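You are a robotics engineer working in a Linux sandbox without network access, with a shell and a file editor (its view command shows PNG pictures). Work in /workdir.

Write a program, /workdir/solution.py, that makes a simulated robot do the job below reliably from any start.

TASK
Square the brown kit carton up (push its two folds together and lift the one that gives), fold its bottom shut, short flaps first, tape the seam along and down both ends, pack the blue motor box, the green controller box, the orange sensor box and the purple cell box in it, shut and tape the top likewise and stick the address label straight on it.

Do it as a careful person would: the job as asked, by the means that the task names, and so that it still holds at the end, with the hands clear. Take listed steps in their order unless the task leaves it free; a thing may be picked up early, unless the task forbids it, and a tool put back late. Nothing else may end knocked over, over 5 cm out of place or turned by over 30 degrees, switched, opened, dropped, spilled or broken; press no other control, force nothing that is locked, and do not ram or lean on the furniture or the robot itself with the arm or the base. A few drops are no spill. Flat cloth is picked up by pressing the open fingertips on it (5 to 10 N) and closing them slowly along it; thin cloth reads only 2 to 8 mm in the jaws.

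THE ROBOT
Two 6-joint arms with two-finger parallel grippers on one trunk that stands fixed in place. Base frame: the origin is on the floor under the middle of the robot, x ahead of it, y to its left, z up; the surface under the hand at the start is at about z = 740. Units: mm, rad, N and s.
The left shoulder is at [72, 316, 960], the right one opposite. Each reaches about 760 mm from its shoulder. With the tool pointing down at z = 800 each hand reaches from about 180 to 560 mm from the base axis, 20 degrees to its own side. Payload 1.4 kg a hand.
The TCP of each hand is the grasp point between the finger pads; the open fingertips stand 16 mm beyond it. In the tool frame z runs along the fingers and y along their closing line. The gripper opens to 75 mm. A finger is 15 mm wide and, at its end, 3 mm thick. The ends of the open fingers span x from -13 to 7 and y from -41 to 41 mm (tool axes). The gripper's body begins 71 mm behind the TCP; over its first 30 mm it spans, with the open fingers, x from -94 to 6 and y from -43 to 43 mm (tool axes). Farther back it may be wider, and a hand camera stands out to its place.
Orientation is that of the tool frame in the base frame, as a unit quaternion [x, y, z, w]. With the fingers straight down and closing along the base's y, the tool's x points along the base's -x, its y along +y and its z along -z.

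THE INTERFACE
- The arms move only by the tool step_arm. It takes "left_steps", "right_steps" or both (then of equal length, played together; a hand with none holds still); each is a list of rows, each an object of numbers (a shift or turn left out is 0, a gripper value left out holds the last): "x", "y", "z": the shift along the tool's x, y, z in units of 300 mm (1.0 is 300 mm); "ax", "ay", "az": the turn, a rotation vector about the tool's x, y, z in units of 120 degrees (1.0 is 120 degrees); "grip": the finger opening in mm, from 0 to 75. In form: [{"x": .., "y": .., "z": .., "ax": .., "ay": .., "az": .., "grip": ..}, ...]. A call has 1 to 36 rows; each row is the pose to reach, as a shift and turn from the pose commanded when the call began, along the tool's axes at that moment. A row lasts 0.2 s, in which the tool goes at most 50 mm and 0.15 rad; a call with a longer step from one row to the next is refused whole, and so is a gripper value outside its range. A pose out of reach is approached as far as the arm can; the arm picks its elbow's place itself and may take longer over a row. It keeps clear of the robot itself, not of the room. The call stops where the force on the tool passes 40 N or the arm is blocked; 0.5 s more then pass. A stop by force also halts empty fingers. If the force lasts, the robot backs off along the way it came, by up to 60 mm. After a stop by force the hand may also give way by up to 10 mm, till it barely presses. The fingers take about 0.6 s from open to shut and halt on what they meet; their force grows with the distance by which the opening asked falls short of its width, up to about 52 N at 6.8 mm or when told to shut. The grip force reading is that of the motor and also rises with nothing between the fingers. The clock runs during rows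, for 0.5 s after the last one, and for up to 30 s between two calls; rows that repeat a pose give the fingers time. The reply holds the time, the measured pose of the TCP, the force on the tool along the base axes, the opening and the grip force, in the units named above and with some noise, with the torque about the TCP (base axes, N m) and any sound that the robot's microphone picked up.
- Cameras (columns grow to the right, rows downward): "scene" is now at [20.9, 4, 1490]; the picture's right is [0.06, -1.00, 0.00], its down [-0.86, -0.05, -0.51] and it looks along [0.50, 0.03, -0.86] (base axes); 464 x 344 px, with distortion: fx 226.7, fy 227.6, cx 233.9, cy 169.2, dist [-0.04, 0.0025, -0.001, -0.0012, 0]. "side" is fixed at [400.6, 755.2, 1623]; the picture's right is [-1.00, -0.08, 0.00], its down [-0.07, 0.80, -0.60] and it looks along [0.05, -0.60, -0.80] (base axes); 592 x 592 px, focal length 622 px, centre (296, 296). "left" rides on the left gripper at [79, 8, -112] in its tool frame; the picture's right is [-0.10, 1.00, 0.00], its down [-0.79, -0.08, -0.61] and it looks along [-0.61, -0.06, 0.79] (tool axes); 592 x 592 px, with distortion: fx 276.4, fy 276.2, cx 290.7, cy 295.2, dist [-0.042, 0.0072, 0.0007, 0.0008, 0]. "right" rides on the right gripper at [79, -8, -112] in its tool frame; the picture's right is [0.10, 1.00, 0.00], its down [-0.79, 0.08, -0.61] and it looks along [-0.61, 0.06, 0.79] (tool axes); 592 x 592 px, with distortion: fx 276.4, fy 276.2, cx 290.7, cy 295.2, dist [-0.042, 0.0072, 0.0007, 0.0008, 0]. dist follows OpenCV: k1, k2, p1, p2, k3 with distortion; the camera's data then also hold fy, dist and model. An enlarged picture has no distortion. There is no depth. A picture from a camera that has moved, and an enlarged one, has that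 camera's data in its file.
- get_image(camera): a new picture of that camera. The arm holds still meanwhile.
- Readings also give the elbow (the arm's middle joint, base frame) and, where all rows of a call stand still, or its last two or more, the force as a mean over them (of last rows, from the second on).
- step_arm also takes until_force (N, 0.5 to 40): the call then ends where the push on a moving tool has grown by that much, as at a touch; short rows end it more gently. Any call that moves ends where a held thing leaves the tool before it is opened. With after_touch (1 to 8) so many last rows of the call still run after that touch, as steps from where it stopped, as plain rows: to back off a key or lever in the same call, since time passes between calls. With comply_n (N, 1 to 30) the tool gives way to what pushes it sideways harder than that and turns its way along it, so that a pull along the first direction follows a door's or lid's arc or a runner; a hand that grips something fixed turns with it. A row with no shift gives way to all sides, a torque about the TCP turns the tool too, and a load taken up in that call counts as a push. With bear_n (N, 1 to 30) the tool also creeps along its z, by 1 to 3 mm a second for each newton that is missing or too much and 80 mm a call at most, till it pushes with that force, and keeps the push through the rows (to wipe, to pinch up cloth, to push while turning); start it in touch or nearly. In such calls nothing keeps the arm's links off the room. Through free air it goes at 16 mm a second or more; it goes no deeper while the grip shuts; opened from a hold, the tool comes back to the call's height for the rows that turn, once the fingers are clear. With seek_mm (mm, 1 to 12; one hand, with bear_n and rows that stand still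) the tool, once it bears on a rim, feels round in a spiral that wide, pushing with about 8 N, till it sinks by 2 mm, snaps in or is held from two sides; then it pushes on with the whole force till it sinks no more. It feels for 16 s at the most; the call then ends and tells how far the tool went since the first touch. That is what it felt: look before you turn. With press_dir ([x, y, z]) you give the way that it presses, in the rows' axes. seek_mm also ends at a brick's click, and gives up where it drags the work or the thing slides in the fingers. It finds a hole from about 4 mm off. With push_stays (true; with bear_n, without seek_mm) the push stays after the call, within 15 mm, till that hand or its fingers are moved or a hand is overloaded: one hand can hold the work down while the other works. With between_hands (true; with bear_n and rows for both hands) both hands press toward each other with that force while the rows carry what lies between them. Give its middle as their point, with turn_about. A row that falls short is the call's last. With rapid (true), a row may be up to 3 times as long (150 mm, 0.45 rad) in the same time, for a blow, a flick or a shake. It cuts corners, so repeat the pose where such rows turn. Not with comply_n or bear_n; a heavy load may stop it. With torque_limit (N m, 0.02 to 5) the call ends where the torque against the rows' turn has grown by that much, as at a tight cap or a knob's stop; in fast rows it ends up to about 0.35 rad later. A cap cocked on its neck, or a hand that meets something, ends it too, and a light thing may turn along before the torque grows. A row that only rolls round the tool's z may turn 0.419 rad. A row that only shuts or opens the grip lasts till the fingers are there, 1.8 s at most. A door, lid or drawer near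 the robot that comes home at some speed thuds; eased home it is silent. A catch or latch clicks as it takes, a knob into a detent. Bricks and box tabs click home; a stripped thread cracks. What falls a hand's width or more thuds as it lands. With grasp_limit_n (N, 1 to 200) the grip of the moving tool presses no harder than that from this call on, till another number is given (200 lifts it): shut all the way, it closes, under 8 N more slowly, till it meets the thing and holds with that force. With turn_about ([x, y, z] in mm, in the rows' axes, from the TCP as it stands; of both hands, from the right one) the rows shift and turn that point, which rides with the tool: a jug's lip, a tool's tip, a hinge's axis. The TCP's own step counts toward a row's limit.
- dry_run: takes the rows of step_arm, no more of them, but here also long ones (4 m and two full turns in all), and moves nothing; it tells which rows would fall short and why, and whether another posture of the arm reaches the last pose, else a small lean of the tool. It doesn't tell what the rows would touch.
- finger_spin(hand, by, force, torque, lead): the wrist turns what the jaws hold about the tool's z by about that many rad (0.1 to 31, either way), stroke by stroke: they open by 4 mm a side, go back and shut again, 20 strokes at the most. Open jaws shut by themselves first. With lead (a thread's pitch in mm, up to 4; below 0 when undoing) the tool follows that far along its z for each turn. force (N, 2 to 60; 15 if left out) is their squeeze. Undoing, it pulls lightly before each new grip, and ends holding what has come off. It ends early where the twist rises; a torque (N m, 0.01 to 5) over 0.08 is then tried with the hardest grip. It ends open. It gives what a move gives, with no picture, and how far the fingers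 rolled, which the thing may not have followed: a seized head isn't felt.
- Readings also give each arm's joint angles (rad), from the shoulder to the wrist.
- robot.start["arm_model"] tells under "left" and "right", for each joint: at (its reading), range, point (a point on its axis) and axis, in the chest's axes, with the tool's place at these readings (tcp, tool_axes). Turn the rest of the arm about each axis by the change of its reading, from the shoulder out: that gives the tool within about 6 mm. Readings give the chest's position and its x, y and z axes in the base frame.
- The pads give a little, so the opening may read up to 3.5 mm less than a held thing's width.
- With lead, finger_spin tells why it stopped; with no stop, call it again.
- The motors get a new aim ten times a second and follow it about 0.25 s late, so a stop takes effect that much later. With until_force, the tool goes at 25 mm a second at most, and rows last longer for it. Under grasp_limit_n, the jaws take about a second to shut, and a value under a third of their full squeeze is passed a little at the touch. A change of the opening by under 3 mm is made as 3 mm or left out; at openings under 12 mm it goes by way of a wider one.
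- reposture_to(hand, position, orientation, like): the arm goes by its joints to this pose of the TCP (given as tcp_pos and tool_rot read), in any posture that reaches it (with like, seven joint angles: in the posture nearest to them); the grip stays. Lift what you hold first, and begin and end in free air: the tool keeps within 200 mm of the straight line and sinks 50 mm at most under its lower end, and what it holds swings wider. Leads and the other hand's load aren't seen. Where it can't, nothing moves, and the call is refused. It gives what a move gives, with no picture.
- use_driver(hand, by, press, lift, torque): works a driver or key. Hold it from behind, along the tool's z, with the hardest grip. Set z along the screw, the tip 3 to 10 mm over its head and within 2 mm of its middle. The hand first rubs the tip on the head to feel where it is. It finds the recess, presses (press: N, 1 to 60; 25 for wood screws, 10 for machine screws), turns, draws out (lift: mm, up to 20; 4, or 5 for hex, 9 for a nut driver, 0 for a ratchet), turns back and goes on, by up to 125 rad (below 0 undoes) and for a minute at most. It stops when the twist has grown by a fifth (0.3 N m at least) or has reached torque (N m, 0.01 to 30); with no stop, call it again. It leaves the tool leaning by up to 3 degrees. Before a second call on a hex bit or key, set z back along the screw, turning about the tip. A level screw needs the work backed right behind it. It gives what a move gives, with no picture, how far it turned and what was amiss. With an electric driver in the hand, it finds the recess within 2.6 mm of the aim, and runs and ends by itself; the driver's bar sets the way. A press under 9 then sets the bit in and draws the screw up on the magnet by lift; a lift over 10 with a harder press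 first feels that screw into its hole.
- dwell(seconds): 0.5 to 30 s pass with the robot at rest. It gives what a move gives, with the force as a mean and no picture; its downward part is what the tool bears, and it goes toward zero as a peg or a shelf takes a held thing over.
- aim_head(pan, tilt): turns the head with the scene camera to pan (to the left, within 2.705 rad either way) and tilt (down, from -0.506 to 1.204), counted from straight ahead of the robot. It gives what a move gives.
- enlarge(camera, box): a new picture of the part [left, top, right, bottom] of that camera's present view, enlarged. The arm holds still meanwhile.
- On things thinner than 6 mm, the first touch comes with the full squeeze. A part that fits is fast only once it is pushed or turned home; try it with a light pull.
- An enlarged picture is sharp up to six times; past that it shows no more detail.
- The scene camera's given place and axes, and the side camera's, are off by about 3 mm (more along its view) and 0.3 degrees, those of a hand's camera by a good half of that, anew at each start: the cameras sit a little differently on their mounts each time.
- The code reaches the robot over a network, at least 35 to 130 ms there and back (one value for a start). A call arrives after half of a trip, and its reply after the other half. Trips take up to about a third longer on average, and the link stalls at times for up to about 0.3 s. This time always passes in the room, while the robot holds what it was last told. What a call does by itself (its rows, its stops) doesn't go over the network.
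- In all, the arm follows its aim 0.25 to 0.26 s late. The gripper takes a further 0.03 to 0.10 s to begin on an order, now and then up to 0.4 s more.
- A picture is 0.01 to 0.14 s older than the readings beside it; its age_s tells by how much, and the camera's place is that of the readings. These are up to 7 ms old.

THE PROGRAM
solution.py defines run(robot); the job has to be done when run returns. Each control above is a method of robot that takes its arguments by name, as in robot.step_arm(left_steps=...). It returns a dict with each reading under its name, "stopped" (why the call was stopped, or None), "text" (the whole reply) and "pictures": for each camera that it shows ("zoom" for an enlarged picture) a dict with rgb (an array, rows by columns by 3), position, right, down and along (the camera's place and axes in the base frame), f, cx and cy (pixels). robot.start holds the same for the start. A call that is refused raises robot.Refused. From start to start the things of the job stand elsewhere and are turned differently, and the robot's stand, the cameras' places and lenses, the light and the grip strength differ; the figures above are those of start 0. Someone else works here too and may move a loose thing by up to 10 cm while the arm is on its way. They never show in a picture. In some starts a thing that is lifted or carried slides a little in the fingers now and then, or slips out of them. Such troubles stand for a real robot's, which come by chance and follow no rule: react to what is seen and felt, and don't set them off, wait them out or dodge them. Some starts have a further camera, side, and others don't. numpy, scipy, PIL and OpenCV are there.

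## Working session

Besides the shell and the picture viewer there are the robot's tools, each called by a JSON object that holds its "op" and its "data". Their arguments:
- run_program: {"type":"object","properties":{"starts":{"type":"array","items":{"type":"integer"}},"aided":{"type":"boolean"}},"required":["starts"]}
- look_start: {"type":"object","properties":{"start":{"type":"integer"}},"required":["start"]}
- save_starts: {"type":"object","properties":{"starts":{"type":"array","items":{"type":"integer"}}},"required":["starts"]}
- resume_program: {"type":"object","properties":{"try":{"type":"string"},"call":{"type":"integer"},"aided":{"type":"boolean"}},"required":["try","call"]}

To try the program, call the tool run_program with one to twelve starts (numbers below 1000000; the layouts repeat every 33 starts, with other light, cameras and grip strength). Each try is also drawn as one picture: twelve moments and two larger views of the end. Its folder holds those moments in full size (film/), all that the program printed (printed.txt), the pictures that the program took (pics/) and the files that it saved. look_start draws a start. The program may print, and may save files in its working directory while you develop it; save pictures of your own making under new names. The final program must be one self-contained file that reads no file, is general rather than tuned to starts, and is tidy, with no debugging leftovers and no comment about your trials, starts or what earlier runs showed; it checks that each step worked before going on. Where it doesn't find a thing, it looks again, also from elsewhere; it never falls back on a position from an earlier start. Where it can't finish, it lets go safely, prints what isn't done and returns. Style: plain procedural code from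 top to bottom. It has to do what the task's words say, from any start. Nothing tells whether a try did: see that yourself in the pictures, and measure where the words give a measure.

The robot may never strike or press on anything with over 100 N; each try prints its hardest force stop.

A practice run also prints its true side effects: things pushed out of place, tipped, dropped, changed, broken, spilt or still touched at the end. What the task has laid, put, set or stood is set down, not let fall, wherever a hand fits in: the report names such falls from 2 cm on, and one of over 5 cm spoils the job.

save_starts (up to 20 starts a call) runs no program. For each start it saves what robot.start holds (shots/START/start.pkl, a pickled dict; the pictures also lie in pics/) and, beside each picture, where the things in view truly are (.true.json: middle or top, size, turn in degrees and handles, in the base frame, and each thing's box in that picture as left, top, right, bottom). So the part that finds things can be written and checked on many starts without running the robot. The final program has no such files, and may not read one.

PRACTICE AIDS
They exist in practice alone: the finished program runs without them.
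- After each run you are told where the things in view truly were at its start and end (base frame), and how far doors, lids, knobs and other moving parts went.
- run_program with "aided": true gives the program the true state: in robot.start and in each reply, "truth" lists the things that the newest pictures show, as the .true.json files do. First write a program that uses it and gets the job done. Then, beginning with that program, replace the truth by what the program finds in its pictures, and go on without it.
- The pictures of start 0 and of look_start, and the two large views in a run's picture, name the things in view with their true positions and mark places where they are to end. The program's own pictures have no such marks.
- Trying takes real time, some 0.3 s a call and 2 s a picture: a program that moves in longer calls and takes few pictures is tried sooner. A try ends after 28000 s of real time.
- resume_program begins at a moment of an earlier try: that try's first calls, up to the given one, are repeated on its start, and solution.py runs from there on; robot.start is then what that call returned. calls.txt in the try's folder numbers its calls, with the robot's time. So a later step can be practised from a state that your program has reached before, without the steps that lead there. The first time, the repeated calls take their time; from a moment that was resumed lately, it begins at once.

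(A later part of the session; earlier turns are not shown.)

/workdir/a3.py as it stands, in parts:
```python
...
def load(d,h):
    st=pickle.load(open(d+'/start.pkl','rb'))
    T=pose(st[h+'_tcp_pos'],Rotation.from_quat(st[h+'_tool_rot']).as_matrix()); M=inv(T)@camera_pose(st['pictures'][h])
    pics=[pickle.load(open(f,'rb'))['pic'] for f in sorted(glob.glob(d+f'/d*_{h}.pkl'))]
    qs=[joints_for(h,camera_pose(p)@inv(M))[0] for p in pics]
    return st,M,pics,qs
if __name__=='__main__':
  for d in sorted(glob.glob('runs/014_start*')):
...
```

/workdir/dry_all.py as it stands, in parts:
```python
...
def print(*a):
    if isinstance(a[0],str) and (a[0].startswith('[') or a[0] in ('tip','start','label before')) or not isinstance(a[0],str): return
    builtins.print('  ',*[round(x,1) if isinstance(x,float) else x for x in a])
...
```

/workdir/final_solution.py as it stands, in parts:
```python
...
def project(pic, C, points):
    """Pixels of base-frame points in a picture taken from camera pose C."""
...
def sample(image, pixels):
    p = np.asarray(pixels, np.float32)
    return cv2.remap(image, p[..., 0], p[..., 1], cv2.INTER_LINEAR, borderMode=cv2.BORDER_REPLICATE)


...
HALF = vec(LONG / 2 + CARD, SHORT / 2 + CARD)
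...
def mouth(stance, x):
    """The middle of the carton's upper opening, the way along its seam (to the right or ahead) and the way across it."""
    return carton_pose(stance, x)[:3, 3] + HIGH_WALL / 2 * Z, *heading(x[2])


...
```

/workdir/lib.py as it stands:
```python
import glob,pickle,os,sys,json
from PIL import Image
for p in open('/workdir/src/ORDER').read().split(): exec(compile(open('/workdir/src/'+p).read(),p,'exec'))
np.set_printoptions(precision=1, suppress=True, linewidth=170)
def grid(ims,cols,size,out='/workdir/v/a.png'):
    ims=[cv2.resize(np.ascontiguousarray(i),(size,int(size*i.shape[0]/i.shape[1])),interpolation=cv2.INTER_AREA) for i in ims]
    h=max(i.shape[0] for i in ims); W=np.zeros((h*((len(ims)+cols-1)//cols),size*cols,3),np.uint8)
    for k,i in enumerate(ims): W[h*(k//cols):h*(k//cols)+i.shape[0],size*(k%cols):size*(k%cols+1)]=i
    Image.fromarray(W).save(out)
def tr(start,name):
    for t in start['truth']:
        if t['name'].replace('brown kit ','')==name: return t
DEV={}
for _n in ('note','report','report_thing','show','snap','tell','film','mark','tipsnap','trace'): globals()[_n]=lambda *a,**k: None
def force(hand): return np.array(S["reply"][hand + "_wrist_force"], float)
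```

```bash
cd /workdir && ls -d runs/099* | head -3; d=$(ls -d runs/099* | head -1); ls $d | tr '\n' ' ' | cut -c1-1500; echo; sed -n '/long1/,/step6/p' $d/out.txt | cut -c1-230
```

```text
runs/099_start297
runs/099_start299
runs/099_start301
calls.txt film film.png log.txt mark_blue.pkl mark_bottom_up.pkl mark_faced.pkl mark_green.pkl mark_long-1.pkl mark_long1.pkl mark_lying.pkl mark_on_end.pkl mark_orange.pkl mark_purple.pkl mark_short-1.pkl mark_short1.pkl mark_step0.pkl mark_step1.pkl mark_step2.pkl mark_step3.pkl mark_step4.pkl mark_step5.pkl mark_step6.pkl mark_step7.pkl mark_step8.pkl mark_surveyed.pkl mark_upright.pkl n0022_calibration.pkl n0055_carton.pkl n0057_carton.pkl n0067_carton.pkl n0069_carton.pkl n0086_carton.pkl n0088_carton.pkl n0096_carton.pkl n0099_carton.pkl n0109_carton.pkl n0111_carton.pkl n0129_carton.pkl n0132_carton.pkl n0141_carton.pkl n0143_carton.pkl n0204_carton.pkl n0206_carton.pkl n0218_carton.pkl n0220_carton.pkl n0232_carton.pkl n0234_carton.pkl n0244_carton.pkl n0253_carton.pkl n0265_carton.pkl n0274_carton.pkl n0286_carton.pkl n0295_carton.pkl n0306_carton.pkl n0315_carton.pkl n0327_carton.pkl n0329_carton.pkl n0347_carton.pkl n0350_carton.pkl n0359_carton.pkl n0361_carton.pkl n0417_carton.pkl n0434_carton.pkl n0445_carton.pkl n0457_feeder.pkl n0458_carton.pkl n0461_label.pkl n0477_carton.pkl n0478_label.pkl out.txt pics printed.txt rec.jsonl s0061_slid.png s0080_over.png s0091_slid.png s0102_li.png s0104_tu.png s0106_do.png s0125_deep.png s0130_short.png s0182_mid.png s0190_down.png s0193_off.png s0210_li.png s0212_tu.png s0214_do.png s0224_li.png s0226_tu.png s0228_do.png s0251_lifted.png s0260_in.png s0263_outl.png s0272_lifted.png s0281_in.png s0284_outl.png s0293_lifted.

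== mark long1 call 372 t 574.5
[375] SEEN gun [ 334.4 -463.4   71.9] ([335.0, -465.0, 769.0], 71.0, 0)
[377] at gun r tip [ 335.  -519.9  748.3] off [3.4 0.7 1.8] roff [-0.2 -0.4  0.3] F [0.3 0.1 0.8] w 50.4 m 0.77 
[378] gripped r tip [ 334.7 -519.6  747.3] off [3.1 1.  0.8] roff [-0.3 -0.4 -0.2] F [ 1.1 -2.1  1.4] w 21.8 m 0.77 
in hand [-0.5 -2.  -0.7] 0.9962569560538648
in hand [-0.6 -2.6 -1. ] 0.9907956545092663
in hand [-0.7 -1.7 -5. ] 0.987300142041761
in hand [-0.8 -1.8 -4.5] 0.9906697027359621
[386] [-139.5  -49.     3.     0.     0. ] at [-138.5    0.3  -51. ] lean 3 roll 0 trim [0. 0. 0.] F [-3.8 -2.3 -3.5] L [56.1 26.2  4.1] apart 158 []
[387] [-125.5  -49.     3.     6.     0. ] at [-126.1   -0.4  -48.3] lean 3 roll -0 trim [0.  0.2 0.3] F [-8.2 -2.1 -4.1] L [54.5 24.   4.9] apart 148 ['heard: rip']
[388] [-125.5  -18.     3.     6.     0.8] at [-125.     2.2  -23. ] lean 2 roll 0 trim [0.  0.2 0.3] F [-5.9  1.2 -6.7] L [54.5 24.1  5. ] apart 148 ['heard: rip']
[389] [-99.5  20.   10.    0.8   0. ] at [-86.6  -0.2  17.9] lean 8 roll 0 trim [0.  0.3 0.8] F [-2.5 -2.1 -3.5] L [56.2 25.8  4.3] apart 97 []
[390] [-99.5  20.   10.    0.8   0. ] at [-96.3   0.9  19.1] lean 9 roll 0 trim [-0.5  0.5  0.8] F [-3.2 -1.7 -3. ] L [56.2 25.9  4.3] apart 104 []
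[391] [-99.5  12.   10.    0.8  -8. ] at [-91.    5.5  10.2] lean 9 roll 1 trim [-0.7  0.4  0. ] F [-1.2 -1.7  4.8] L [56.1 25.7  4.1] apart 100 ['heard: rip']
[392] [-30.   12.   10.    0.8  -8. ] at [-40.6   1.1  10.4] lean 11 roll 0 trim [-0.9 -0.1  0. ] F [1.7 1.1 1.9] L [56.1 25.7  4.1] apart 46 ['heard: rip']
[393] [-30.   12.   10.    0.8  -8. ] at [-34.9  -0.4  10.7] lean 10 roll 0 trim [-0.4 -0.3  0. ] F [-3.1 -1.4  2.9] L [56.1 25.7  4.1] apart 42 []
[394] mid carton ([453.0, 86.0, 792.0], -24.0, 90) bbf=90.1 btf=90.4 bw=92.5 ftf=90.1 lbf=89.8 ltf=94.0 lw=87.5 rtf=91.4
in hand [-0.6 -2.2 -5. ] 0.9839507608709872
[397] [-30.   12.   10.    0.8  -8. ] at [-29.3  -0.8  10.6] lean 10 roll -0 trim [-0.2 -0.4  0. ] F [-0.  -0.2  1.5] L [ -7.3 -44.    4.4] apart 19 ['heard: rip']
[398] [88.5 12.  30.   0.8 -7. ] at [89.  -1.1 11.4] lean 30 roll -0 trim [-0.2 -0.4  0. ] F [-1.3 -1.1 -0.5] L [ -6.9 -43.1   4.3] apart 34 ['heard: rip, rip, rip']
[399] [139.5 -22.   47.    0.   -0.5] at [139.8  -3.4 -20.6] lean 47 roll -0 trim [-0.2 -0.3  0. ] F [-0.2  0.5 -2.3] L [ -5.5 -42.9   3.2] apart 79 ['heard: rip']
[400] [125.5 -22.   47.   -6.    0. ] at [121.    1.9 -19.2] lean 48 roll 0 trim [0.  0.4 0.4] F [ 6.5 -2.1 -5.1] L [  7.7 -34.9   3.2] apart 76 ['heard: rip']
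[401] [125.5 -49.   47.   -6.   -0.8] at [121.2   4.5 -47.3] lean 48 roll 1 trim [0.  0.4 0.4] F [ 6.9  3.2 -1.4] L [  7.7 -35.    3.1] apart 78 ['heard: rip']
[402] down carton ([453.0, 86.0, 792.0], -24.0, 90) bbf=90.1 btf=90.3 bw=92.5 fbf=90.1 ftf=90.2 lbf=89.7 ltf=94.0 lw=87.5
[403] [125.5 -49.   41.   -5.    0. ] at [120.6   0.4 -49.3] lean 42 roll 0 trim [ 0.  -0.2 -0.1] F [ 6.2 -1.6 -5.3] L [  7.6 -36.2   2.9] apart 69 []
[404] [125.5 -49.   37.   -5.    0. ] at [122.6   0.6 -49. ] lean 38 roll 0 trim [ 0.  -0.2 -0.1] F [ 5.1 -0.1 -8. ] L [  7.6 -35.8   3. ] apart 65 ['heard: snap']
[405] [165.5  45.   28.    0.    0. ] at [165.1  -2.3  45.2] lean 28 roll -1 trim [0. 0. 0.] F [ 0.2 -0.7 -7.6] L [  6.7 -36.9   4.2] apart 84 []
[406] off carton ([453.0, 86.0, 792.0], -24.0, 90) btf=90.3 bw=92.5 fbf=90.0 ftf=90.3 lbf=89.7 ltf=94.0 lw=87.5 rtf=90.0
in hand [-0.5 -1.5 -3.1] 0.9875475142379435
[413] laid r tip [ 334.7 -518.7  748.6] off [ 1.8 -2.   5.4] roff [-0.1 -0.3  0.2] F [ 2.  -1.4 -2.4] w 21.8 m 0.80 
[417] SEEN upright [428.1  11.9 -23.6  87.2] share 0.95 
== mark step6 call 417 t 645.7
```

```bash
cd /workdir && cat > t1.py <<'EOF'
"""Collects the pictures after each taping from the logged runs."""
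from lib import *
import re
out=[]
for d in sorted(glob.glob('runs/09[01349]_start*'))+sorted(glob.glob('runs/10[0-3]_start*')):
    if not os.path.exists(d+'/out.txt'): continue
    txt=open(d+'/out.txt').read()
    for m in re.finditer(r'mark long(-?1) call (\d+)',txt):
        s=re.search(r'\[(\d+)\] SEEN (upright|bottom up) \[([^\]]*)\] share',txt[m.end():])
        if not s: continue
        body=txt[m.end():m.end()+s.start()]
        f=f'{d}/n{int(s.group(1)):04d}_carton.pkl'
        if not os.path.exists(f) or 'snap' not in body: print('skip',d,m.group(1),os.path.exists(f)); continue
        (pic,*_),st,truth=pickle.load(open(f,'rb'))
        pic={k:v for k,v in pic.items() if k not in('brown','light')}; pic['rgb']=np.clip(pic['rgb'],0,255).astype(np.uint8)
        out.append((d[5:8]+'_'+d[-3:]+'_'+m.group(1),pic,s.group(2),np.array(s.group(3).split(),float),body))
pickle.dump(out,open('taped.pkl','wb')); print(len(out))
EOF
python3 t1.py
cat > t2.py <<'EOF'
from lib import *
out=pickle.load(open('taped.pkl','rb'))
def unwrap(pic,stance,x):
    o,u,w=mouth(stance,x)
    s=np.arange(-HALF[0]-8,HALF[0]+75,1.0); c=np.arange(-45,46,1.0)
    P=o+2*Z-np.minimum(s,HALF[0])[:,None,None]*u-np.maximum(s-HALF[0],0)[:,None,None]*Z-c[None,:,None]*w
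    return sample(pic['rgb'],project(pic,pic['C'],P))
if __name__=='__main__':
    ims=[]
    for n,pic,st,x,_ in out:
        im=unwrap(pic,st,x).copy(); cv2.putText(im,n,(0,150),0,0.42,(0,0,255),1); ims.append(im)
    grid(ims[:54],18,91); grid(ims[54:],18,91,'v/b.png')
EOF
python3 t2.py
```

```text
skip runs/091_start198 -1 False
skip runs/091_start204 -1 False
skip runs/091_start204 1 False
skip runs/091_start209 -1 False
skip runs/091_start212 -1 False
skip runs/091_start215 -1 False
skip runs/091_start215 1 False
skip runs/091_start216 -1 False
skip runs/091_start216 1 False
skip runs/091_start220 -1 False
skip runs/091_start225 -1 False
skip runs/091_start225 1 False
skip runs/091_start226 -1 False
skip runs/091_start226 1 False
skip runs/091_start230 -1 False
skip runs/091_start230 1 False
skip runs/093_start232 -1 False
skip runs/093_start232 1 False
skip runs/093_start233 -1 False
skip runs/093_start234 -1 False
skip runs/093_start234 -1 False
skip runs/093_start235 -1 False
skip runs/093_start238 -1 False
skip runs/093_start238 1 False
skip runs/093_start239 -1 False
skip runs/093_start240 -1 False
skip runs/093_start243 -1 False
skip runs/093_start243 1 False
skip runs/094_start277 -1 False
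skip runs/094_start277 1 False
skip runs/094_start279 -1 False
skip runs/094_start279 1 False
skip runs/094_start280 -1 False
skip runs/094_start283 -1 False
skip runs/094_start285 -1 False
skip runs/094_start285 1 False
skip runs/094_start287 -1 False
skip runs/094_start288 -1 False
skip runs/094_start289 -1 False
skip runs/094_start289 1 False
skip runs/094_start290 -1 False
skip runs/094_start290 1 False
skip runs/094_start293 -1 False
skip runs/094_start294 -1 False
skip runs/094_start294 1 False
skip runs/094_start295 -1 False
skip runs/094_start295 1 False
34Traceback (most recent call last):
  File "/workdir/t2.py", line 12, in <module>
    grid(ims[:54],18,91); grid(ims[54:],18,91,'v/b.png')
                          ~~~~^^^^^^^^^^^^^^^^^^^^^^^^^^
  File "/workdir/lib.py", line 7, in grid
    h=max(i.shape[0] for i in ims); W=np.zeros((h*((len(ims)+cols-1)//cols),size*cols,3),np.uint8)
ValueError: max() iterable argument is empty
```

View /workdir/v/a.png

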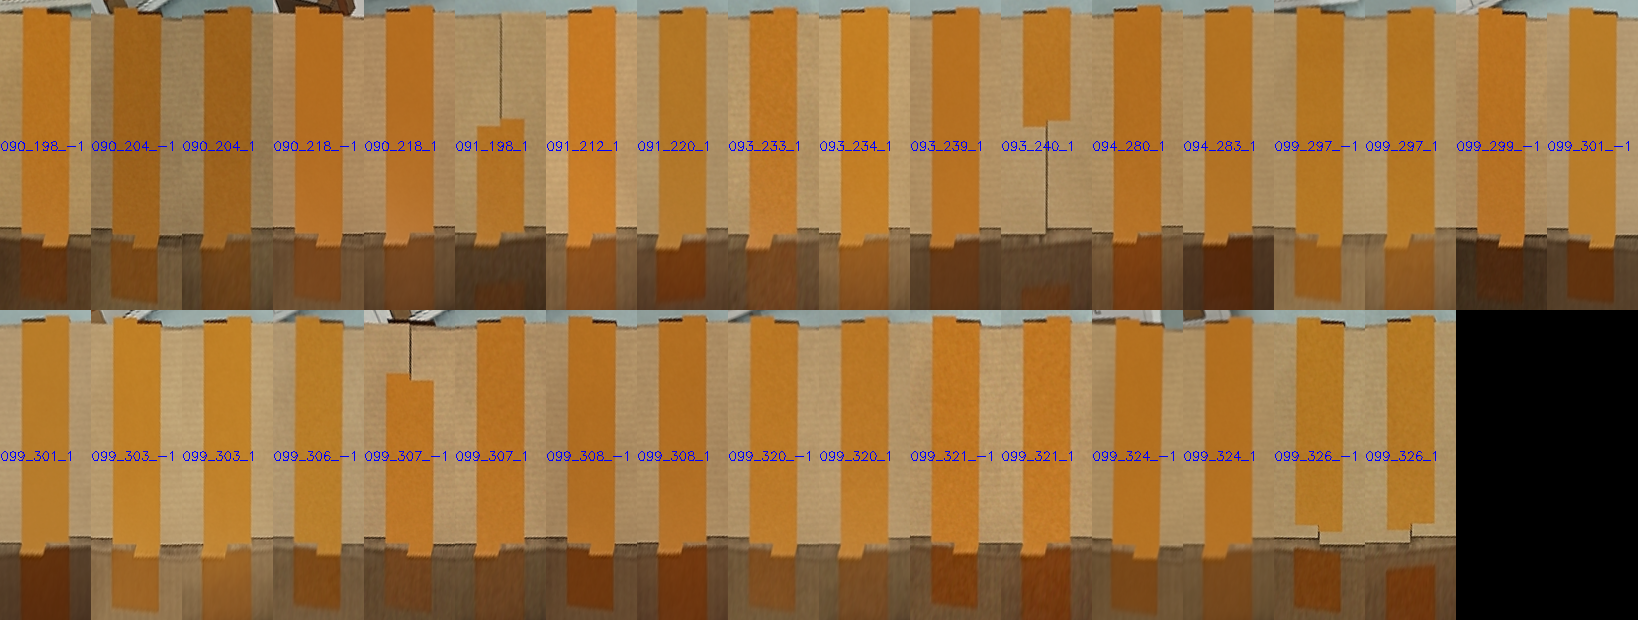

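View /workdir/v/b.png

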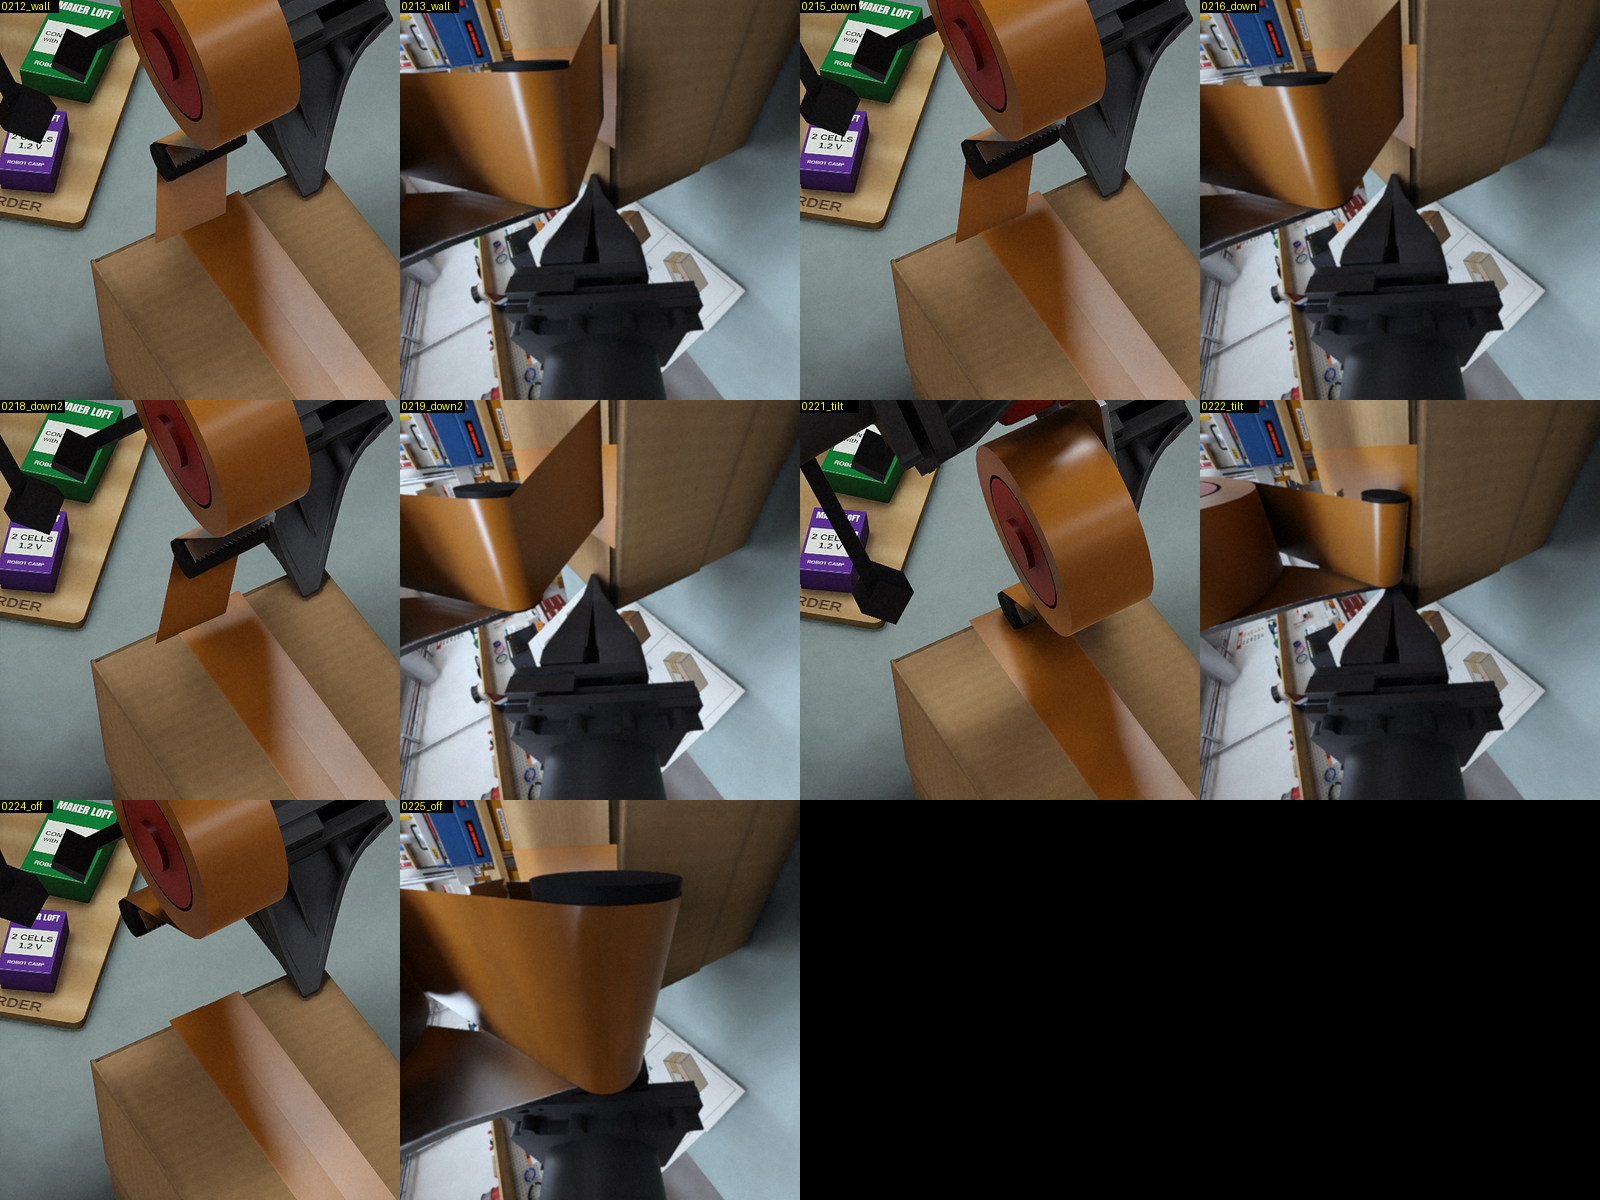

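```bash
cd /workdir && python3 - <<'EOF'
from lib import *
import re
for n,pic,st,x,body in pickle.load(open('taped.pkl','rb')):
    if n in ('099_326_-1','099_326_1','099_307_-1'):
        print('==',n,x)
        for l in body.split('\n'):
            if ' at [' in l and 'lean' in l: print(re.sub(r' +',' ',re.sub(r'trim \[[^\]]*\]|apart \d+|heard: ','',l)))
            elif l.startswith(('in hand','STOP')): print(l[:30])
EOF
```

```text
== 099_307_-1 [423.8   7.4 -19.8  87. ]
in hand [-1.3  3.2  0.4] 0.984
in hand [-1.6  2.8 -2. ] 0.985
in hand [ 0.5  5.7 -2.6] 0.985
in hand [ 0.6  5.7 -3.5] 0.981
[169] [-139.5 -58. 3. 0. 0. ] at [-138.9 0.7 -58.8] lean 3 roll 0 F [-3.1 -2.3 -2.8] L [50.1 24.8 0.5] []
[170] [-125.5 -58. 3. 6. 0. ] at [-114. 1.2 -57.1] lean 1 roll 0 F [-6.4 -0.1 -1. ] L [28.1 15.9 2.1] []
[171] [-125.5 -18. 3. 6. 0.8] at [-113.8 2.2 -22.9] lean 0 roll 1 F [ 0.2 3.4 -7.4] L [26.5 15.1 1.9] ['rip']
[172] [-99.5 20. 10. 0.8 0. ] at [-89.2 -0.8 21.8] lean 8 roll -0 F [-3.3 -2.4 -1.4] L [24.7 17.6 0.2] []
[173] [-99.5 20. 10. 0.8 0. ] at [-95.9 -1.1 21.1] lean 9 roll -0 F [-1.3 -0.8 -3.5] L [24.7 17.6 0.2] []
STOPPED stopped in row 6 (left
[177] [-99.5 12. 10. 0.8 -8. ] at [-88. 3.8 10.6] lean 8 roll 0 F [-0.4 -0.5 4.6] L [32.8 18.9 0.3] []
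[178] [-99.5 12. 10. 0.8 -8. ] at [-88.8 4.9 10.6] lean 8 roll 1 F [-1.9 -2. 5.8] L [33. 19.2 0.2] []
[179] [-30. 12. 10. 0.8 -8. ] at [-46.9 4.7 11.2] lean 11 roll 0 F [-2.7 1.2 4.3] L [32.9 19.2 0.2] []
[180] [-30. 12. 10. 0.8 -8. ] at [-34.4 -0.1 11. ] lean 10 roll 0 F [0.3 1.1 2.4] L [32.9 19.2 0.2] ['snap, rip']
in hand [ 0.7  5.  -2.4] 0.981
[184] [-30. 12. 10. 0.8 -8. ] at [-30.1 -1.3 11. ] lean 10 roll -0 F [-0.4 0. 2.9] L [-10.6 -47.3 2.9] ['rip']
[185] [88.5 12. 30. 0.8 -7. ] at [94.8 -0.9 10.8] lean 29 roll -0 F [-0.9 0.8 -0.4] L [-11. -47.3 2.7] ['rip, rip']
[186] [139.5 -22. 47. 0. -0.5] at [141.4 -10. -13. ] lean 47 roll -2 F [ 0.7 -2.3 -1.1] L [-11.4 -48. 3.4] ['rip']
[187] [139.5 -22. 47. 0. -0.5] at [140.4 -5. -18.7] lean 47 roll -1 F [-0.1 -0.9 -5.9] L [-11.2 -47. 3.2] []
[188] [125.5 -22. 47. -6. 0. ] at [120.8 1. -18.6] lean 48 roll -0 F [ 8.1 -1.8 -1.7] L [ 10.8 -35.2 2. ] ['rip']
[189] [125.5 -58. 47. -6. -0.8] at [121.1 5.7 -57. ] lean 48 roll 1 F [ 5.6 2.9 -2.9] L [ 10.7 -35.4 2. ] ['rip']
[191] [125.5 -58. 41. -5. 0. ] at [120.5 2.6 -60.6] lean 42 roll 0 F [ 7.3 0.8 -5.7] L [ 9.6 -35.7 3. ] ['snap']
[192] [165.5 45. 28. 0. 0. ] at [165.1 -5.4 46.6] lean 28 roll -1 F [-0.2 0.8 -8.1] L [ -1.4 -40.8 3.2] []
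in hand [ 0.6  5.7 -3.5] 0.988
== 099_326_-1 [436.7   3.9 -18.8  88.9]
in hand [ 1.2 -0.7 -2.4] 0.989
in hand [ 1.3 -1.5 -3. ] 0.985
in hand [ 3.3  2.  -4.1] 0.991
in hand [ 3.3  1.7 -3.8] 0.990
[194] [-139.5 -58. 3. 0. 0. ] at [-142.8 0.6 -59.6] lean 3 roll 0 F [-5.5 -3.4 -4.1] L [51.8 26. 2. ] []
[195] [-125.5 -58. 3. 6. 0. ] at [-124.1 -1.5 -54.6] lean 2 roll -0 F [-12.2 -4.3 -2.1] L [50.6 24.4 4.6] []
[196] [-125.5 -18. 3. 6. 0.8] at [-123.3 0.1 -22.2] lean 2 roll -0 F [-6.7 -1.2 -5.1] L [50.6 24.5 4.5] ['rip']
[197] [-99.5 20. 10. 0.8 0. ] at [-90. -1.6 20.9] lean 8 roll -0 F [-4.9 -3. -0.6] L [50.7 25. 3.8] ['rip']
[198] [-99.5 20. 10. 0.8 0. ] at [-94.6 0.1 20.3] lean 9 roll -0 F [-0.6 0.3 -4.3] L [50.7 25. 3.8] []
[199] [-99.5 12. 10. 0.8 -8. ] at [-90.1 1.8 12. ] lean 8 roll 0 F [-3.3 -1.8 4.5] L [50.6 24.9 3.8] ['rip']
[200] [-30. 12. 10. 0.8 -8. ] at [-31.2 2.5 12.1] lean 10 roll 0 F [-2.7 -0.7 5.1] L [50.6 24.9 3.8] ['rip']
in hand [ 3.3  1.  -3.4] 0.992
[204] [-30. 12. 10. 0.8 -8. ] at [-29.8 1.8 12.2] lean 10 roll 0 F [-1.7 -1.8 4.5] L [-13.4 -45.6 4.8] []
[205] [88.5 12. 30. 0.8 -7. ] at [83.5 3.7 11.3] lean 30 roll 0 F [-2.2 -2.4 2.1] L [-14. -47.3 4.7] ['rip, rip, rip']
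[206] [139.5 -22. 47. 0. -0.5] at [137. 2.4 -20.2] lean 47 roll 1 F [-1.5 -0.3 -4.7] L [-13. -46.8 3.4] []
[207] [125.5 -22. 47. -6. 0. ] at [123.6 -0.5 -17.7] lean 47 roll -0 F [ 6.6 -1.3 -2.3] L [ 7.7 -35.2 3.7] ['snap, rip']
[208] [125.5 -58. 47. -6. -0.8] at [124.3 2.3 -57.6] lean 47 roll 0 F [ 6.3 0. -0.4] L [ 7.9 -35.3 3.7] ['rip']
[210] [125.5 -58. 41. -5. 0. ] at [123.5 0.8 -60.2] lean 42 roll 0 F [ 5.5 -1.6 -5.9] L [ 6.8 -36.8 4.5] ['snap']
[211] [165.5 45. 28. 0. 0. ] at [163.5 -5.3 47.6] lean 28 roll -1 F [ 0.3 1.3 -5.8] L [ 7. -36.5 4.9] []
in hand [ 3.5  2.2 -2.6] 0.991
== 099_326_1 [433.1  -1.6 -24.   88.1]
in hand [ 1.1 -0.9 -1.2] 0.991
in hand [ 0.7 -1.4 -2.5] 0.987
in hand [ 3.   1.9 -4.4] 0.991
in hand [ 2.8  2.1 -4.3] 0.987
[475] [-139.5 -49. 3. 0. 0. ] at [-141. 0.1 -48.1] lean 3 roll -0 F [-4.7 -3.5 -3.7] L [48.8 23.2 5. ] []
[476] [-125.5 -49. 3. 6. 0. ] at [-125.7 -1.4 -47.9] lean 3 roll -0 F [-7.7 -1.7 -3.8] L [47.6 22.3 6.3] ['rip']
[477] [-125.5 -18. 3. 6. 0.8] at [-125.5 -1. -20.1] lean 3 roll -0 F [-6.2 -3.2 -6.4] L [47.6 22.4 6.2] ['rip']
[478] [-99.5 20. 10. 0.8 0. ] at [-86.9 1. 16.2] lean 8 roll 0 F [-4.2 -3.8 -2.4] L [47.3 23.6 6. ] []
[479] [-99.5 20. 10. 0.8 0. ] at [-95.3 0.4 18.2] lean 9 roll 0 F [-2.8 -1.4 -4. ] L [47.3 23.6 6. ] []
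[480] [-99.5 12. 10. 0.8 -8. ] at [-92.7 2.3 12.5] lean 9 roll 0 F [-2.4 -2.3 4.7] L [47.2 23.6 5.9] ['rip']
[481] [-30. 12. 10. 0.8 -8. ] at [-32.3 0.2 12.9] lean 10 roll -0 F [-2.8 -1.5 5. ] L [47.2 23.6 5.9] ['rip']
in hand [ 2.5  1.5 -4.5] 0.990
[485] [-30. 12. 10. 0.8 -8. ] at [-31.2 0.4 13. ] lean 10 roll -0 F [-0.9 -0.1 1.3] L [-18.7 -49. 5.4] []
[486] [88.5 12. 30. 0.8 -7. ] at [84.5 5.3 13.3] lean 30 roll 1 F [-1.4 -2.1 1.8] L [-18.6 -49.1 5.4] ['rip, rip, rip']
[487] [139.5 -22. 47. 0. -0.5] at [135.7 5.9 -22.3] lean 47 roll 1 F [ 0.5 -0.6 -2.4] L [-18.8 -49. 5.2] []
[488] [125.5 -22. 47. -6. 0. ] at [122.4 2.6 -21.2] lean 48 roll 1 F [ 6.3 -2.3 -4.6] L [ 4.7 -36.7 5.3] ['snap, rip']
[489] [125.5 -49. 47. -6. -0.8] at [122.9 4.7 -49.7] lean 48 roll 1 F [ 3.3 -0.4 -1.5] L [ 4.9 -36.4 5.2] ['rip']
[491] [125.5 -49. 41. -5. 0. ] at [122. 1.4 -50.2] lean 42 roll 1 F [ 5.5 -2. -6.7] L [ 4.9 -35.2 5.3] ['snap, rip, snap']
[492] [165.5 45. 28. 0. 0. ] at [168.8 -2.8 44.2] lean 28 roll -1 F [-0.1 -2.2 -4.8] L [ 4.3 -36.1 6.4] []
in hand [ 2.9  2.9 -2.4] 0.988
```

```bash
cd /workdir && ls *.md *.txt 2>/dev/null; cat > t3.py <<'EOF'
from lib import *
import re
def seams(pat):
    for d in sorted(glob.glob(f'runs/{pat}_start*')):
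        if not os.path.exists(d+'/out.txt'): continue
        txt=open(d+'/out.txt').read()
        for m in re.finditer(r'mark long(-?1) call (\d+)',txt):
            s=re.search(r'\[(\d+)\] SEEN (upright|bottom up)|I have to stop',txt[m.end():])
            body=txt[m.end():m.end()+s.start()] if s else txt[m.end():]
            L=re.findall(r'\[(\d+)\] \[([^\]]*)\] at \[([^\]]*)\] lean (\S+) .*?F \[([^\]]*)\] L \[([^\]]*)\] apart \S+ (.*)',body)
            L=[(int(n),np.array(a.split(),float),np.array(b.split(),float),float(ln),np.array(F.split(),float),np.array(c.split(),float),re.findall('rip|snap',h)) for n,a,b,ln,F,c,h in L]
            H=[np.array(v.split(),float) for v in re.findall(r'in hand \[([^\]]*)\]',body)]
            yield d[5:8]+'_'+d[-3:]+'_'+m.group(1).rjust(2),L,H,body
if __name__=='__main__':
  for pat in sys.argv[1:]:
    for n,L,H,body in seams(pat):
        e=next((i for i,l in enumerate(L) if l[1][3]<-3),None)
        if e is None: print(n,'-'); continue
        t=max(i for i,l in enumerate(L) if l[1][4]<-3)
        early=[(l[1][0],l[1][1]) for l in L if 'snap' in l[6] and not(l[1][3]<-3 and l[1][2]<46)]
        cut=next((l[3] for l in L if 'snap' in l[6] and l[1][3]<-3 and l[1][2]<46),None)
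        print(n,'top',L[t][2],'off',L[e-1][2][[0,2]],''.join(w[0] for l in L[t+1:e] for w in l[6]).ljust(2),'wall',L[e][2][[0,2]],L[e][3],'hand',(H[-2]-H[0]) if len(H)>2 else '','cut',cut,'STOP'*('STOPPED' in body),'EARLY %s'%np.array(early) if early else '')
EOF
python3 t3.py 091 093 094 099 | sed 's/  */ /g'
```

```text
091_198_-1 top [90.7 1. 7.4] off [140.3 -17. ] r wall [120.3 -16.7] 48.0 hand cut 42.0 
091_198_ 1 top [133.1 44. -41.7] off [132.8 -16.2] wall [124. -20.3] 48.0 hand cut None EARLY [[93.5 12. ]]
091_204_-1 top [100.3 -2.4 9.4] off [140.8 -17.8] wall [121.1 -19.9] 48.0 hand cut 42.0 
091_204_ 1 top [97. -4.2 14.1] off [140.4 -25.2] wall [123.1 -20.5] 48.0 hand cut 42.0 EARLY [[165.5 45. ]]
091_209_-1 top [110.1 33.4 -37.3] off [131.1 12.1] wall [ 81.1 -11.3] 55.0 hand cut None 
091_212_-1 top [95.3 0.4 5.9] off [139.4 -17.4] wall [130.8 -19.2] 47.0 hand cut 41.0 
091_212_ 1 top [100.6 -2.4 8.9] off [138.6 -15.8] wall [120.4 -20.8] 48.0 hand cut 39.0 
091_215_-1 top [97. -0.5 8. ] off [138.8 -17.5] wall [119.7 -17.4] 48.0 hand cut 42.0 
091_215_ 1 top [99.9 -2.8 11.8] off [140.9 -17.8] wall [120.4 -18.7] 48.0 hand cut 39.0 
091_216_-1 top [89.5 2.8 10.4] off [137.5 -20.2] wall [126.3 -17.7] 47.0 hand cut 42.0 
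091_216_ 1 top [92.7 0.5 11.8] off [137.7 -20.8] r wall [118.8 -17. ] 48.0 hand cut 43.0 
091_220_-1 top [100. -6.1 9.7] off [139.1 -16.6] wall [137.7 -20.3] 46.0 hand cut 41.0 
091_220_ 1 top [90.1 0.4 12.2] off [137.6 -18.3] wall [124.4 -20.4] 47.0 hand cut 38.0 
091_225_-1 top [101.7 -4.4 9.2] off [140.3 -17.6] wall [136.6 -20. ] 46.0 hand cut 40.0 EARLY [[125.5 -58. ]]
091_225_ 1 top [102. -4.6 9.7] off [139.4 -15.1] wall [120.7 -18.8] 48.0 hand cut 39.0 
091_226_-1 top [98.7 -3.3 7.6] off [140.4 -16.7] wall [123.9 -21.3] 47.0 hand cut 42.0 STOP 
091_226_ 1 top [90.5 0.1 10.6] off [140.9 -19.4] wall [120.6 -18.5] 48.0 hand cut 42.0 
091_230_-1 top [97.8 -1.4 8.4] off [141.7 -19.2] wall [114.8 -18.2] 49.0 hand cut 43.0 
091_230_ 1 top [98. 0.1 10.9] off [142. -16.8] wall [115.2 -18.4] 49.0 hand cut 39.0 
093_231_-1 -
093_232_-1 top [84.4 3.5 10.1] off [139.5 -21.6] wall [121.3 -18.5] 48.0 hand [ 2.3 1.9 -3. ] cut 42.0 
093_232_ 1 top [82.5 3.3 13.9] off [138. -22.7] wall [121.4 -20. ] 48.0 hand [ 3. 1. -7.1] cut 42.0 EARLY [[125.5 -22. ]
 [165.5 45. ]]
093_233_-1 top [86. 2.5 10.4] off [138.8 -18.7] wall [122.1 -17.2] 48.0 hand [ 2.4 4. -3.3] cut 42.0 
093_233_ 1 top [90.9 -0.4 11.8] off [140.9 -19.6] wall [120. -19.1] 48.0 hand [ 2.5 4.2 -2.8] cut 39.0 
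093_234_-1 -
093_234_-1 top [91.4 1.3 10.2] off [142.5 -19.2] r wall [119.5 -19.2] 48.0 hand [ 1.9 3.7 -0.8] cut 42.0 
093_234_ 1 top [91.5 -2.4 12.2] off [142.3 -20.6] r wall [121.9 -19.1] 48.0 hand [ 1.7 2.8 -0.8] cut 38.0 
093_235_-1 top [90. -1.2 9.3] off [139.4 -18.6] r wall [118.5 -15.6] 48.0 hand [ 0. 0.5 -1.5] cut 38.0 
093_238_-1 top [91.9 -0.9 9.9] off [138.4 -14.1] r wall [121. -15.1] 48.0 hand [ 0.6 -0.8 -3. ] cut 42.0 
093_238_ 1 top [91.9 -2.7 10.6] off [138.1 -16.9] r wall [120.1 -18. ] 48.0 hand [ 1.5 -3.3 -4.5] cut 39.0 
093_239_-1 top [95.7 -6. 11.3] off [139.1 -16.5] r wall [122.5 -16. ] 48.0 hand [ 2.1 2.9 -5.8] cut 42.0 
093_239_ 1 top [95.6 -3.6 10.7] off [141. -15.4] wall [121.8 -15.1] 48.0 hand [ 2.8 3.2 -4.6] cut 43.0 
093_240_-1 top [88.2 -1.1 12.3] off [139.6 -20. ] wall [124.2 -17.1] 47.0 hand [ 2.1 -2.3 -3.5] cut 41.0 EARLY [[-30. 12.]]
093_240_ 1 top [90.5 -2.4 14.1] off [138.2 -19.7] wall [113.8 -15.2] 49.0 hand [ 2.3 -0.3 -2.3] cut None STOP EARLY [[-125.5 -49. ]
 [-125.5 -18. ]
 [ 88.5 12. ]]
093_243_-1 top [94.4 -2.2 9.1] off [139.6 -14.3] wall [118.7 -14.2] 48.0 hand [ 2.9 4.5 -7.5] cut 43.0 
093_243_ 1 top [93.3 -1.9 11.6] off [139.9 -19.2] wall [120.3 -18.8] 48.0 hand [ 2.3 4.8 -6.3] cut 39.0 
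094_277_-1 top [93.9 -1.5 9.3] off [140.3 -17.9] r wall [122.4 -18.8] 48.0 hand [ 2.6 2.6 -2.7] cut 42.0 
094_277_ 1 top [96.4 -3.6 10.1] off [140.7 -17.3] wall [120.5 -19.4] 48.0 hand [ 2.3 0.8 -5. ] cut 38.0 
094_279_-1 top [84.7 5. 8. ] off [136.5 -17.8] wall [115.5 -17.7] 48.0 hand [ 1.5 0.5 -4.1] cut 43.0 
094_279_ 1 top [91.7 -1.6 10. ] off [140.3 -18.4] r wall [117.3 -21.2] 48.0 hand [ 1.2 1.7 -2.9] cut 39.0 
094_280_-1 top [87.3 -3. 14.9] off [141.5 -19.9] r wall [116.7 -19. ] 48.0 hand [ 1.5 0.5 -2.3] cut 43.0 
094_280_ 1 top [87.2 -4.5 17.5] off [140.5 -22.5] r wall [116.5 -20.7] 49.0 hand [ 2. 0.2 -4.2] cut 40.0 EARLY [[125.5 -49. ]]
094_283_-1 top [94. -3.7 9. ] off [138.8 -17.2] wall [118.9 -19.9] 48.0 hand [ 1.4 -2. -6.2] cut 42.0 
094_283_ 1 top [92.3 -3.5 10.9] off [140.8 -16.5] r wall [119.2 -16. ] 48.0 hand [ 0.9 0. -7.3] cut 43.0 
094_285_-1 top [91.8 -3.3 13.1] off [141. -19.4] r wall [123.2 -17. ] 48.0 hand [ 1.2 1.5 -3.1] cut 42.0 
094_285_ 1 top [88.2 -2.8 16.1] off [143.2 -21.2] wall [122.2 -20.6] 48.0 hand [ 1.1 1.3 -4.2] cut 42.0 STOP EARLY [[125.5 -49. ]
 [165.5 45. ]]
094_287_-1 -
094_288_-1 top [96.3 -6.4 9.9] off [132.6 -16.8] r wall [120. -19.1] 48.0 hand [-0.5 5.5 -1.6] cut 38.0 EARLY [[-30. 12.]]
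094_289_-1 top [92. -4.5 13.9] off [142.1 -19. ] r wall [119.7 -20.1] 48.0 hand [ 1. 0.5 -6.1] cut 42.0 
094_289_ 1 top [83.6 -1.4 15.6] off [140. -22.] wall [118.8 -20.6] 48.0 hand [ 1.5 0.3 -3.8] cut 43.0 EARLY [[125.5 -49. ]
 [165.5 45. ]]
094_290_-1 top [85. 2. 9.7] off [137.1 -18.2] wall [118.2 -17.1] 48.0 hand [ 0.9 0.8 -5.6] cut 42.0 
094_290_ 1 top [86.4 1.9 9.7] off [134.7 -20.2] wall [117. -19.6] 49.0 hand [ 0.4 -0.1 -5.1] cut 39.0 
094_293_-1 -
094_294_-1 top [85.6 3.2 10.5] off [140.9 -19. ] wall [125.3 -16.8] 47.0 hand [0.5 1.3 0. ] cut 42.0 EARLY [[-30. 12.]]
094_294_ 1 top [81.2 2.3 12.9] off [136.8 -25.3] wall [122.5 -20.4] 48.0 hand [ 1.5 1. -1.6] cut 42.0 STOP EARLY [[125.5 -22. ]
 [165.5 45. ]]
094_295_-1 top [86.1 6. 8.2] off [140.6 -16.7] wall [122.2 -18.9] 48.0 hand [ 1.3 1.2 -4.8] cut 42.0 
094_295_ 1 top [92.2 -5.1 11.3] off [140. -17.9] r wall [122.2 -17. ] 48.0 hand [ 1.5 0.9 -4.4] cut 39.0 
099_297_-1 top [91.1 -3. 10.4] off [139.6 -19.4] wall [121.8 -16.7] 48.0 hand [ 0.3 -1. -2.9] cut 42.0 
099_297_ 1 top [89. -1.1 11.4] off [139.8 -20.6] r wall [121. -19.2] 48.0 hand [-0.1 -0.2 -4.3] cut 38.0 
099_299_-1 top [93.1 -4.2 7.8] off [139.3 -15.8] wall [120.7 -17. ] 48.0 hand [ 0.5 -0.6 -2.3] cut 42.0 
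099_301_-1 top [91.1 -4. 12.3] off [141.3 -18.3] r wall [122. -15.4] 48.0 hand [ 1.2 1.4 -3.9] cut 41.0 
099_301_ 1 top [95.3 -3.6 12.3] off [138.6 -17. ] wall [120.4 -17.7] 48.0 hand [ 0.7 1.2 -5.1] cut 39.0 
099_303_-1 top [93. -2.1 9.9] off [139.7 -17.8] wall [120.2 -15.6] 48.0 hand [ 1.6 1.5 -3.9] cut 42.0 
099_303_ 1 top [92.7 -2. 10.5] off [139.6 -20.9] wall [119.6 -18. ] 48.0 hand [ 0.8 0.3 -2.3] cut 39.0 
099_306_-1 top [93.2 -2.2 12.5] off [141. -14.5] wall [121.7 -16.8] 48.0 hand [ 2.1 2.2 -1.8] cut 42.0 
099_306_ 1 -
099_307_-1 top [94.8 -0.9 10.8] off [140.4 -18.7] r wall [120.8 -18.6] 48.0 hand [ 2. 1.8 -2.8] cut 42.0 STOP EARLY [[-30. 12.]]
099_307_ 1 top [85.1 0.6 13.7] off [137.4 -21.8] wall [119.6 -19.3] 48.0 hand [ 2.2 -0.5 -4.5] cut 42.0 EARLY [[165.5 45. ]]
099_308_-1 top [94.6 -0.5 7.7] off [142.2 -14.9] wall [118.6 -16. ] 48.0 hand [ 6.8 -4.1 -7.4] cut 42.0 
099_308_ 1 top [92.5 -2.1 11.3] off [142.4 -17.2] r wall [118.8 -16.8] 48.0 hand [ 0.7 0.8 -5. ] cut 39.0 
099_320_-1 top [89.3 0.2 10.6] off [142.7 -18.8] wall [122.9 -20.6] 48.0 hand [ 2.9 0.1 -2.1] cut 42.0 
099_320_ 1 top [89.6 1.4 11.8] off [143.6 -20.4] wall [121.6 -19.4] 48.0 hand [ 2. 0.6 -2.4] cut 42.0 
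099_321_-1 top [88.6 -0.9 11.1] off [140.8 -19.3] wall [120.3 -16.6] 48.0 hand [ 2.2 2.1 -3.5] cut 42.0 
099_321_ 1 top [92.5 -2.6 12.3] off [138.9 -15.3] r wall [120.3 -16.6] 48.0 hand [ 1.8 2.5 -5. ] cut 39.0 
099_324_-1 top [92.2 -1.3 11. ] off [139.4 -16.8] r wall [122.8 -15.9] 48.0 hand [ 1.6 1.5 -1.4] cut 42.0 
099_324_ 1 top [95.4 -6.9 13.6] off [140.8 -16.8] wall [121.5 -15.6] 48.0 hand [ 2. 1.5 -1.7] cut 38.0 
099_326_-1 top [83.5 3.7 11.3] off [137. -20.2] wall [123.6 -17.7] 47.0 hand [ 2.1 1.7 -1. ] cut 42.0 EARLY [[125.5 -22. ]]
099_326_ 1 top [84.5 5.3 13.3] off [135.7 -22.3] wall [122.4 -21.2] 48.0 hand [ 1.4 2.4 -3.3] cut 42.0 EARLY [[125.5 -22. ]]
```

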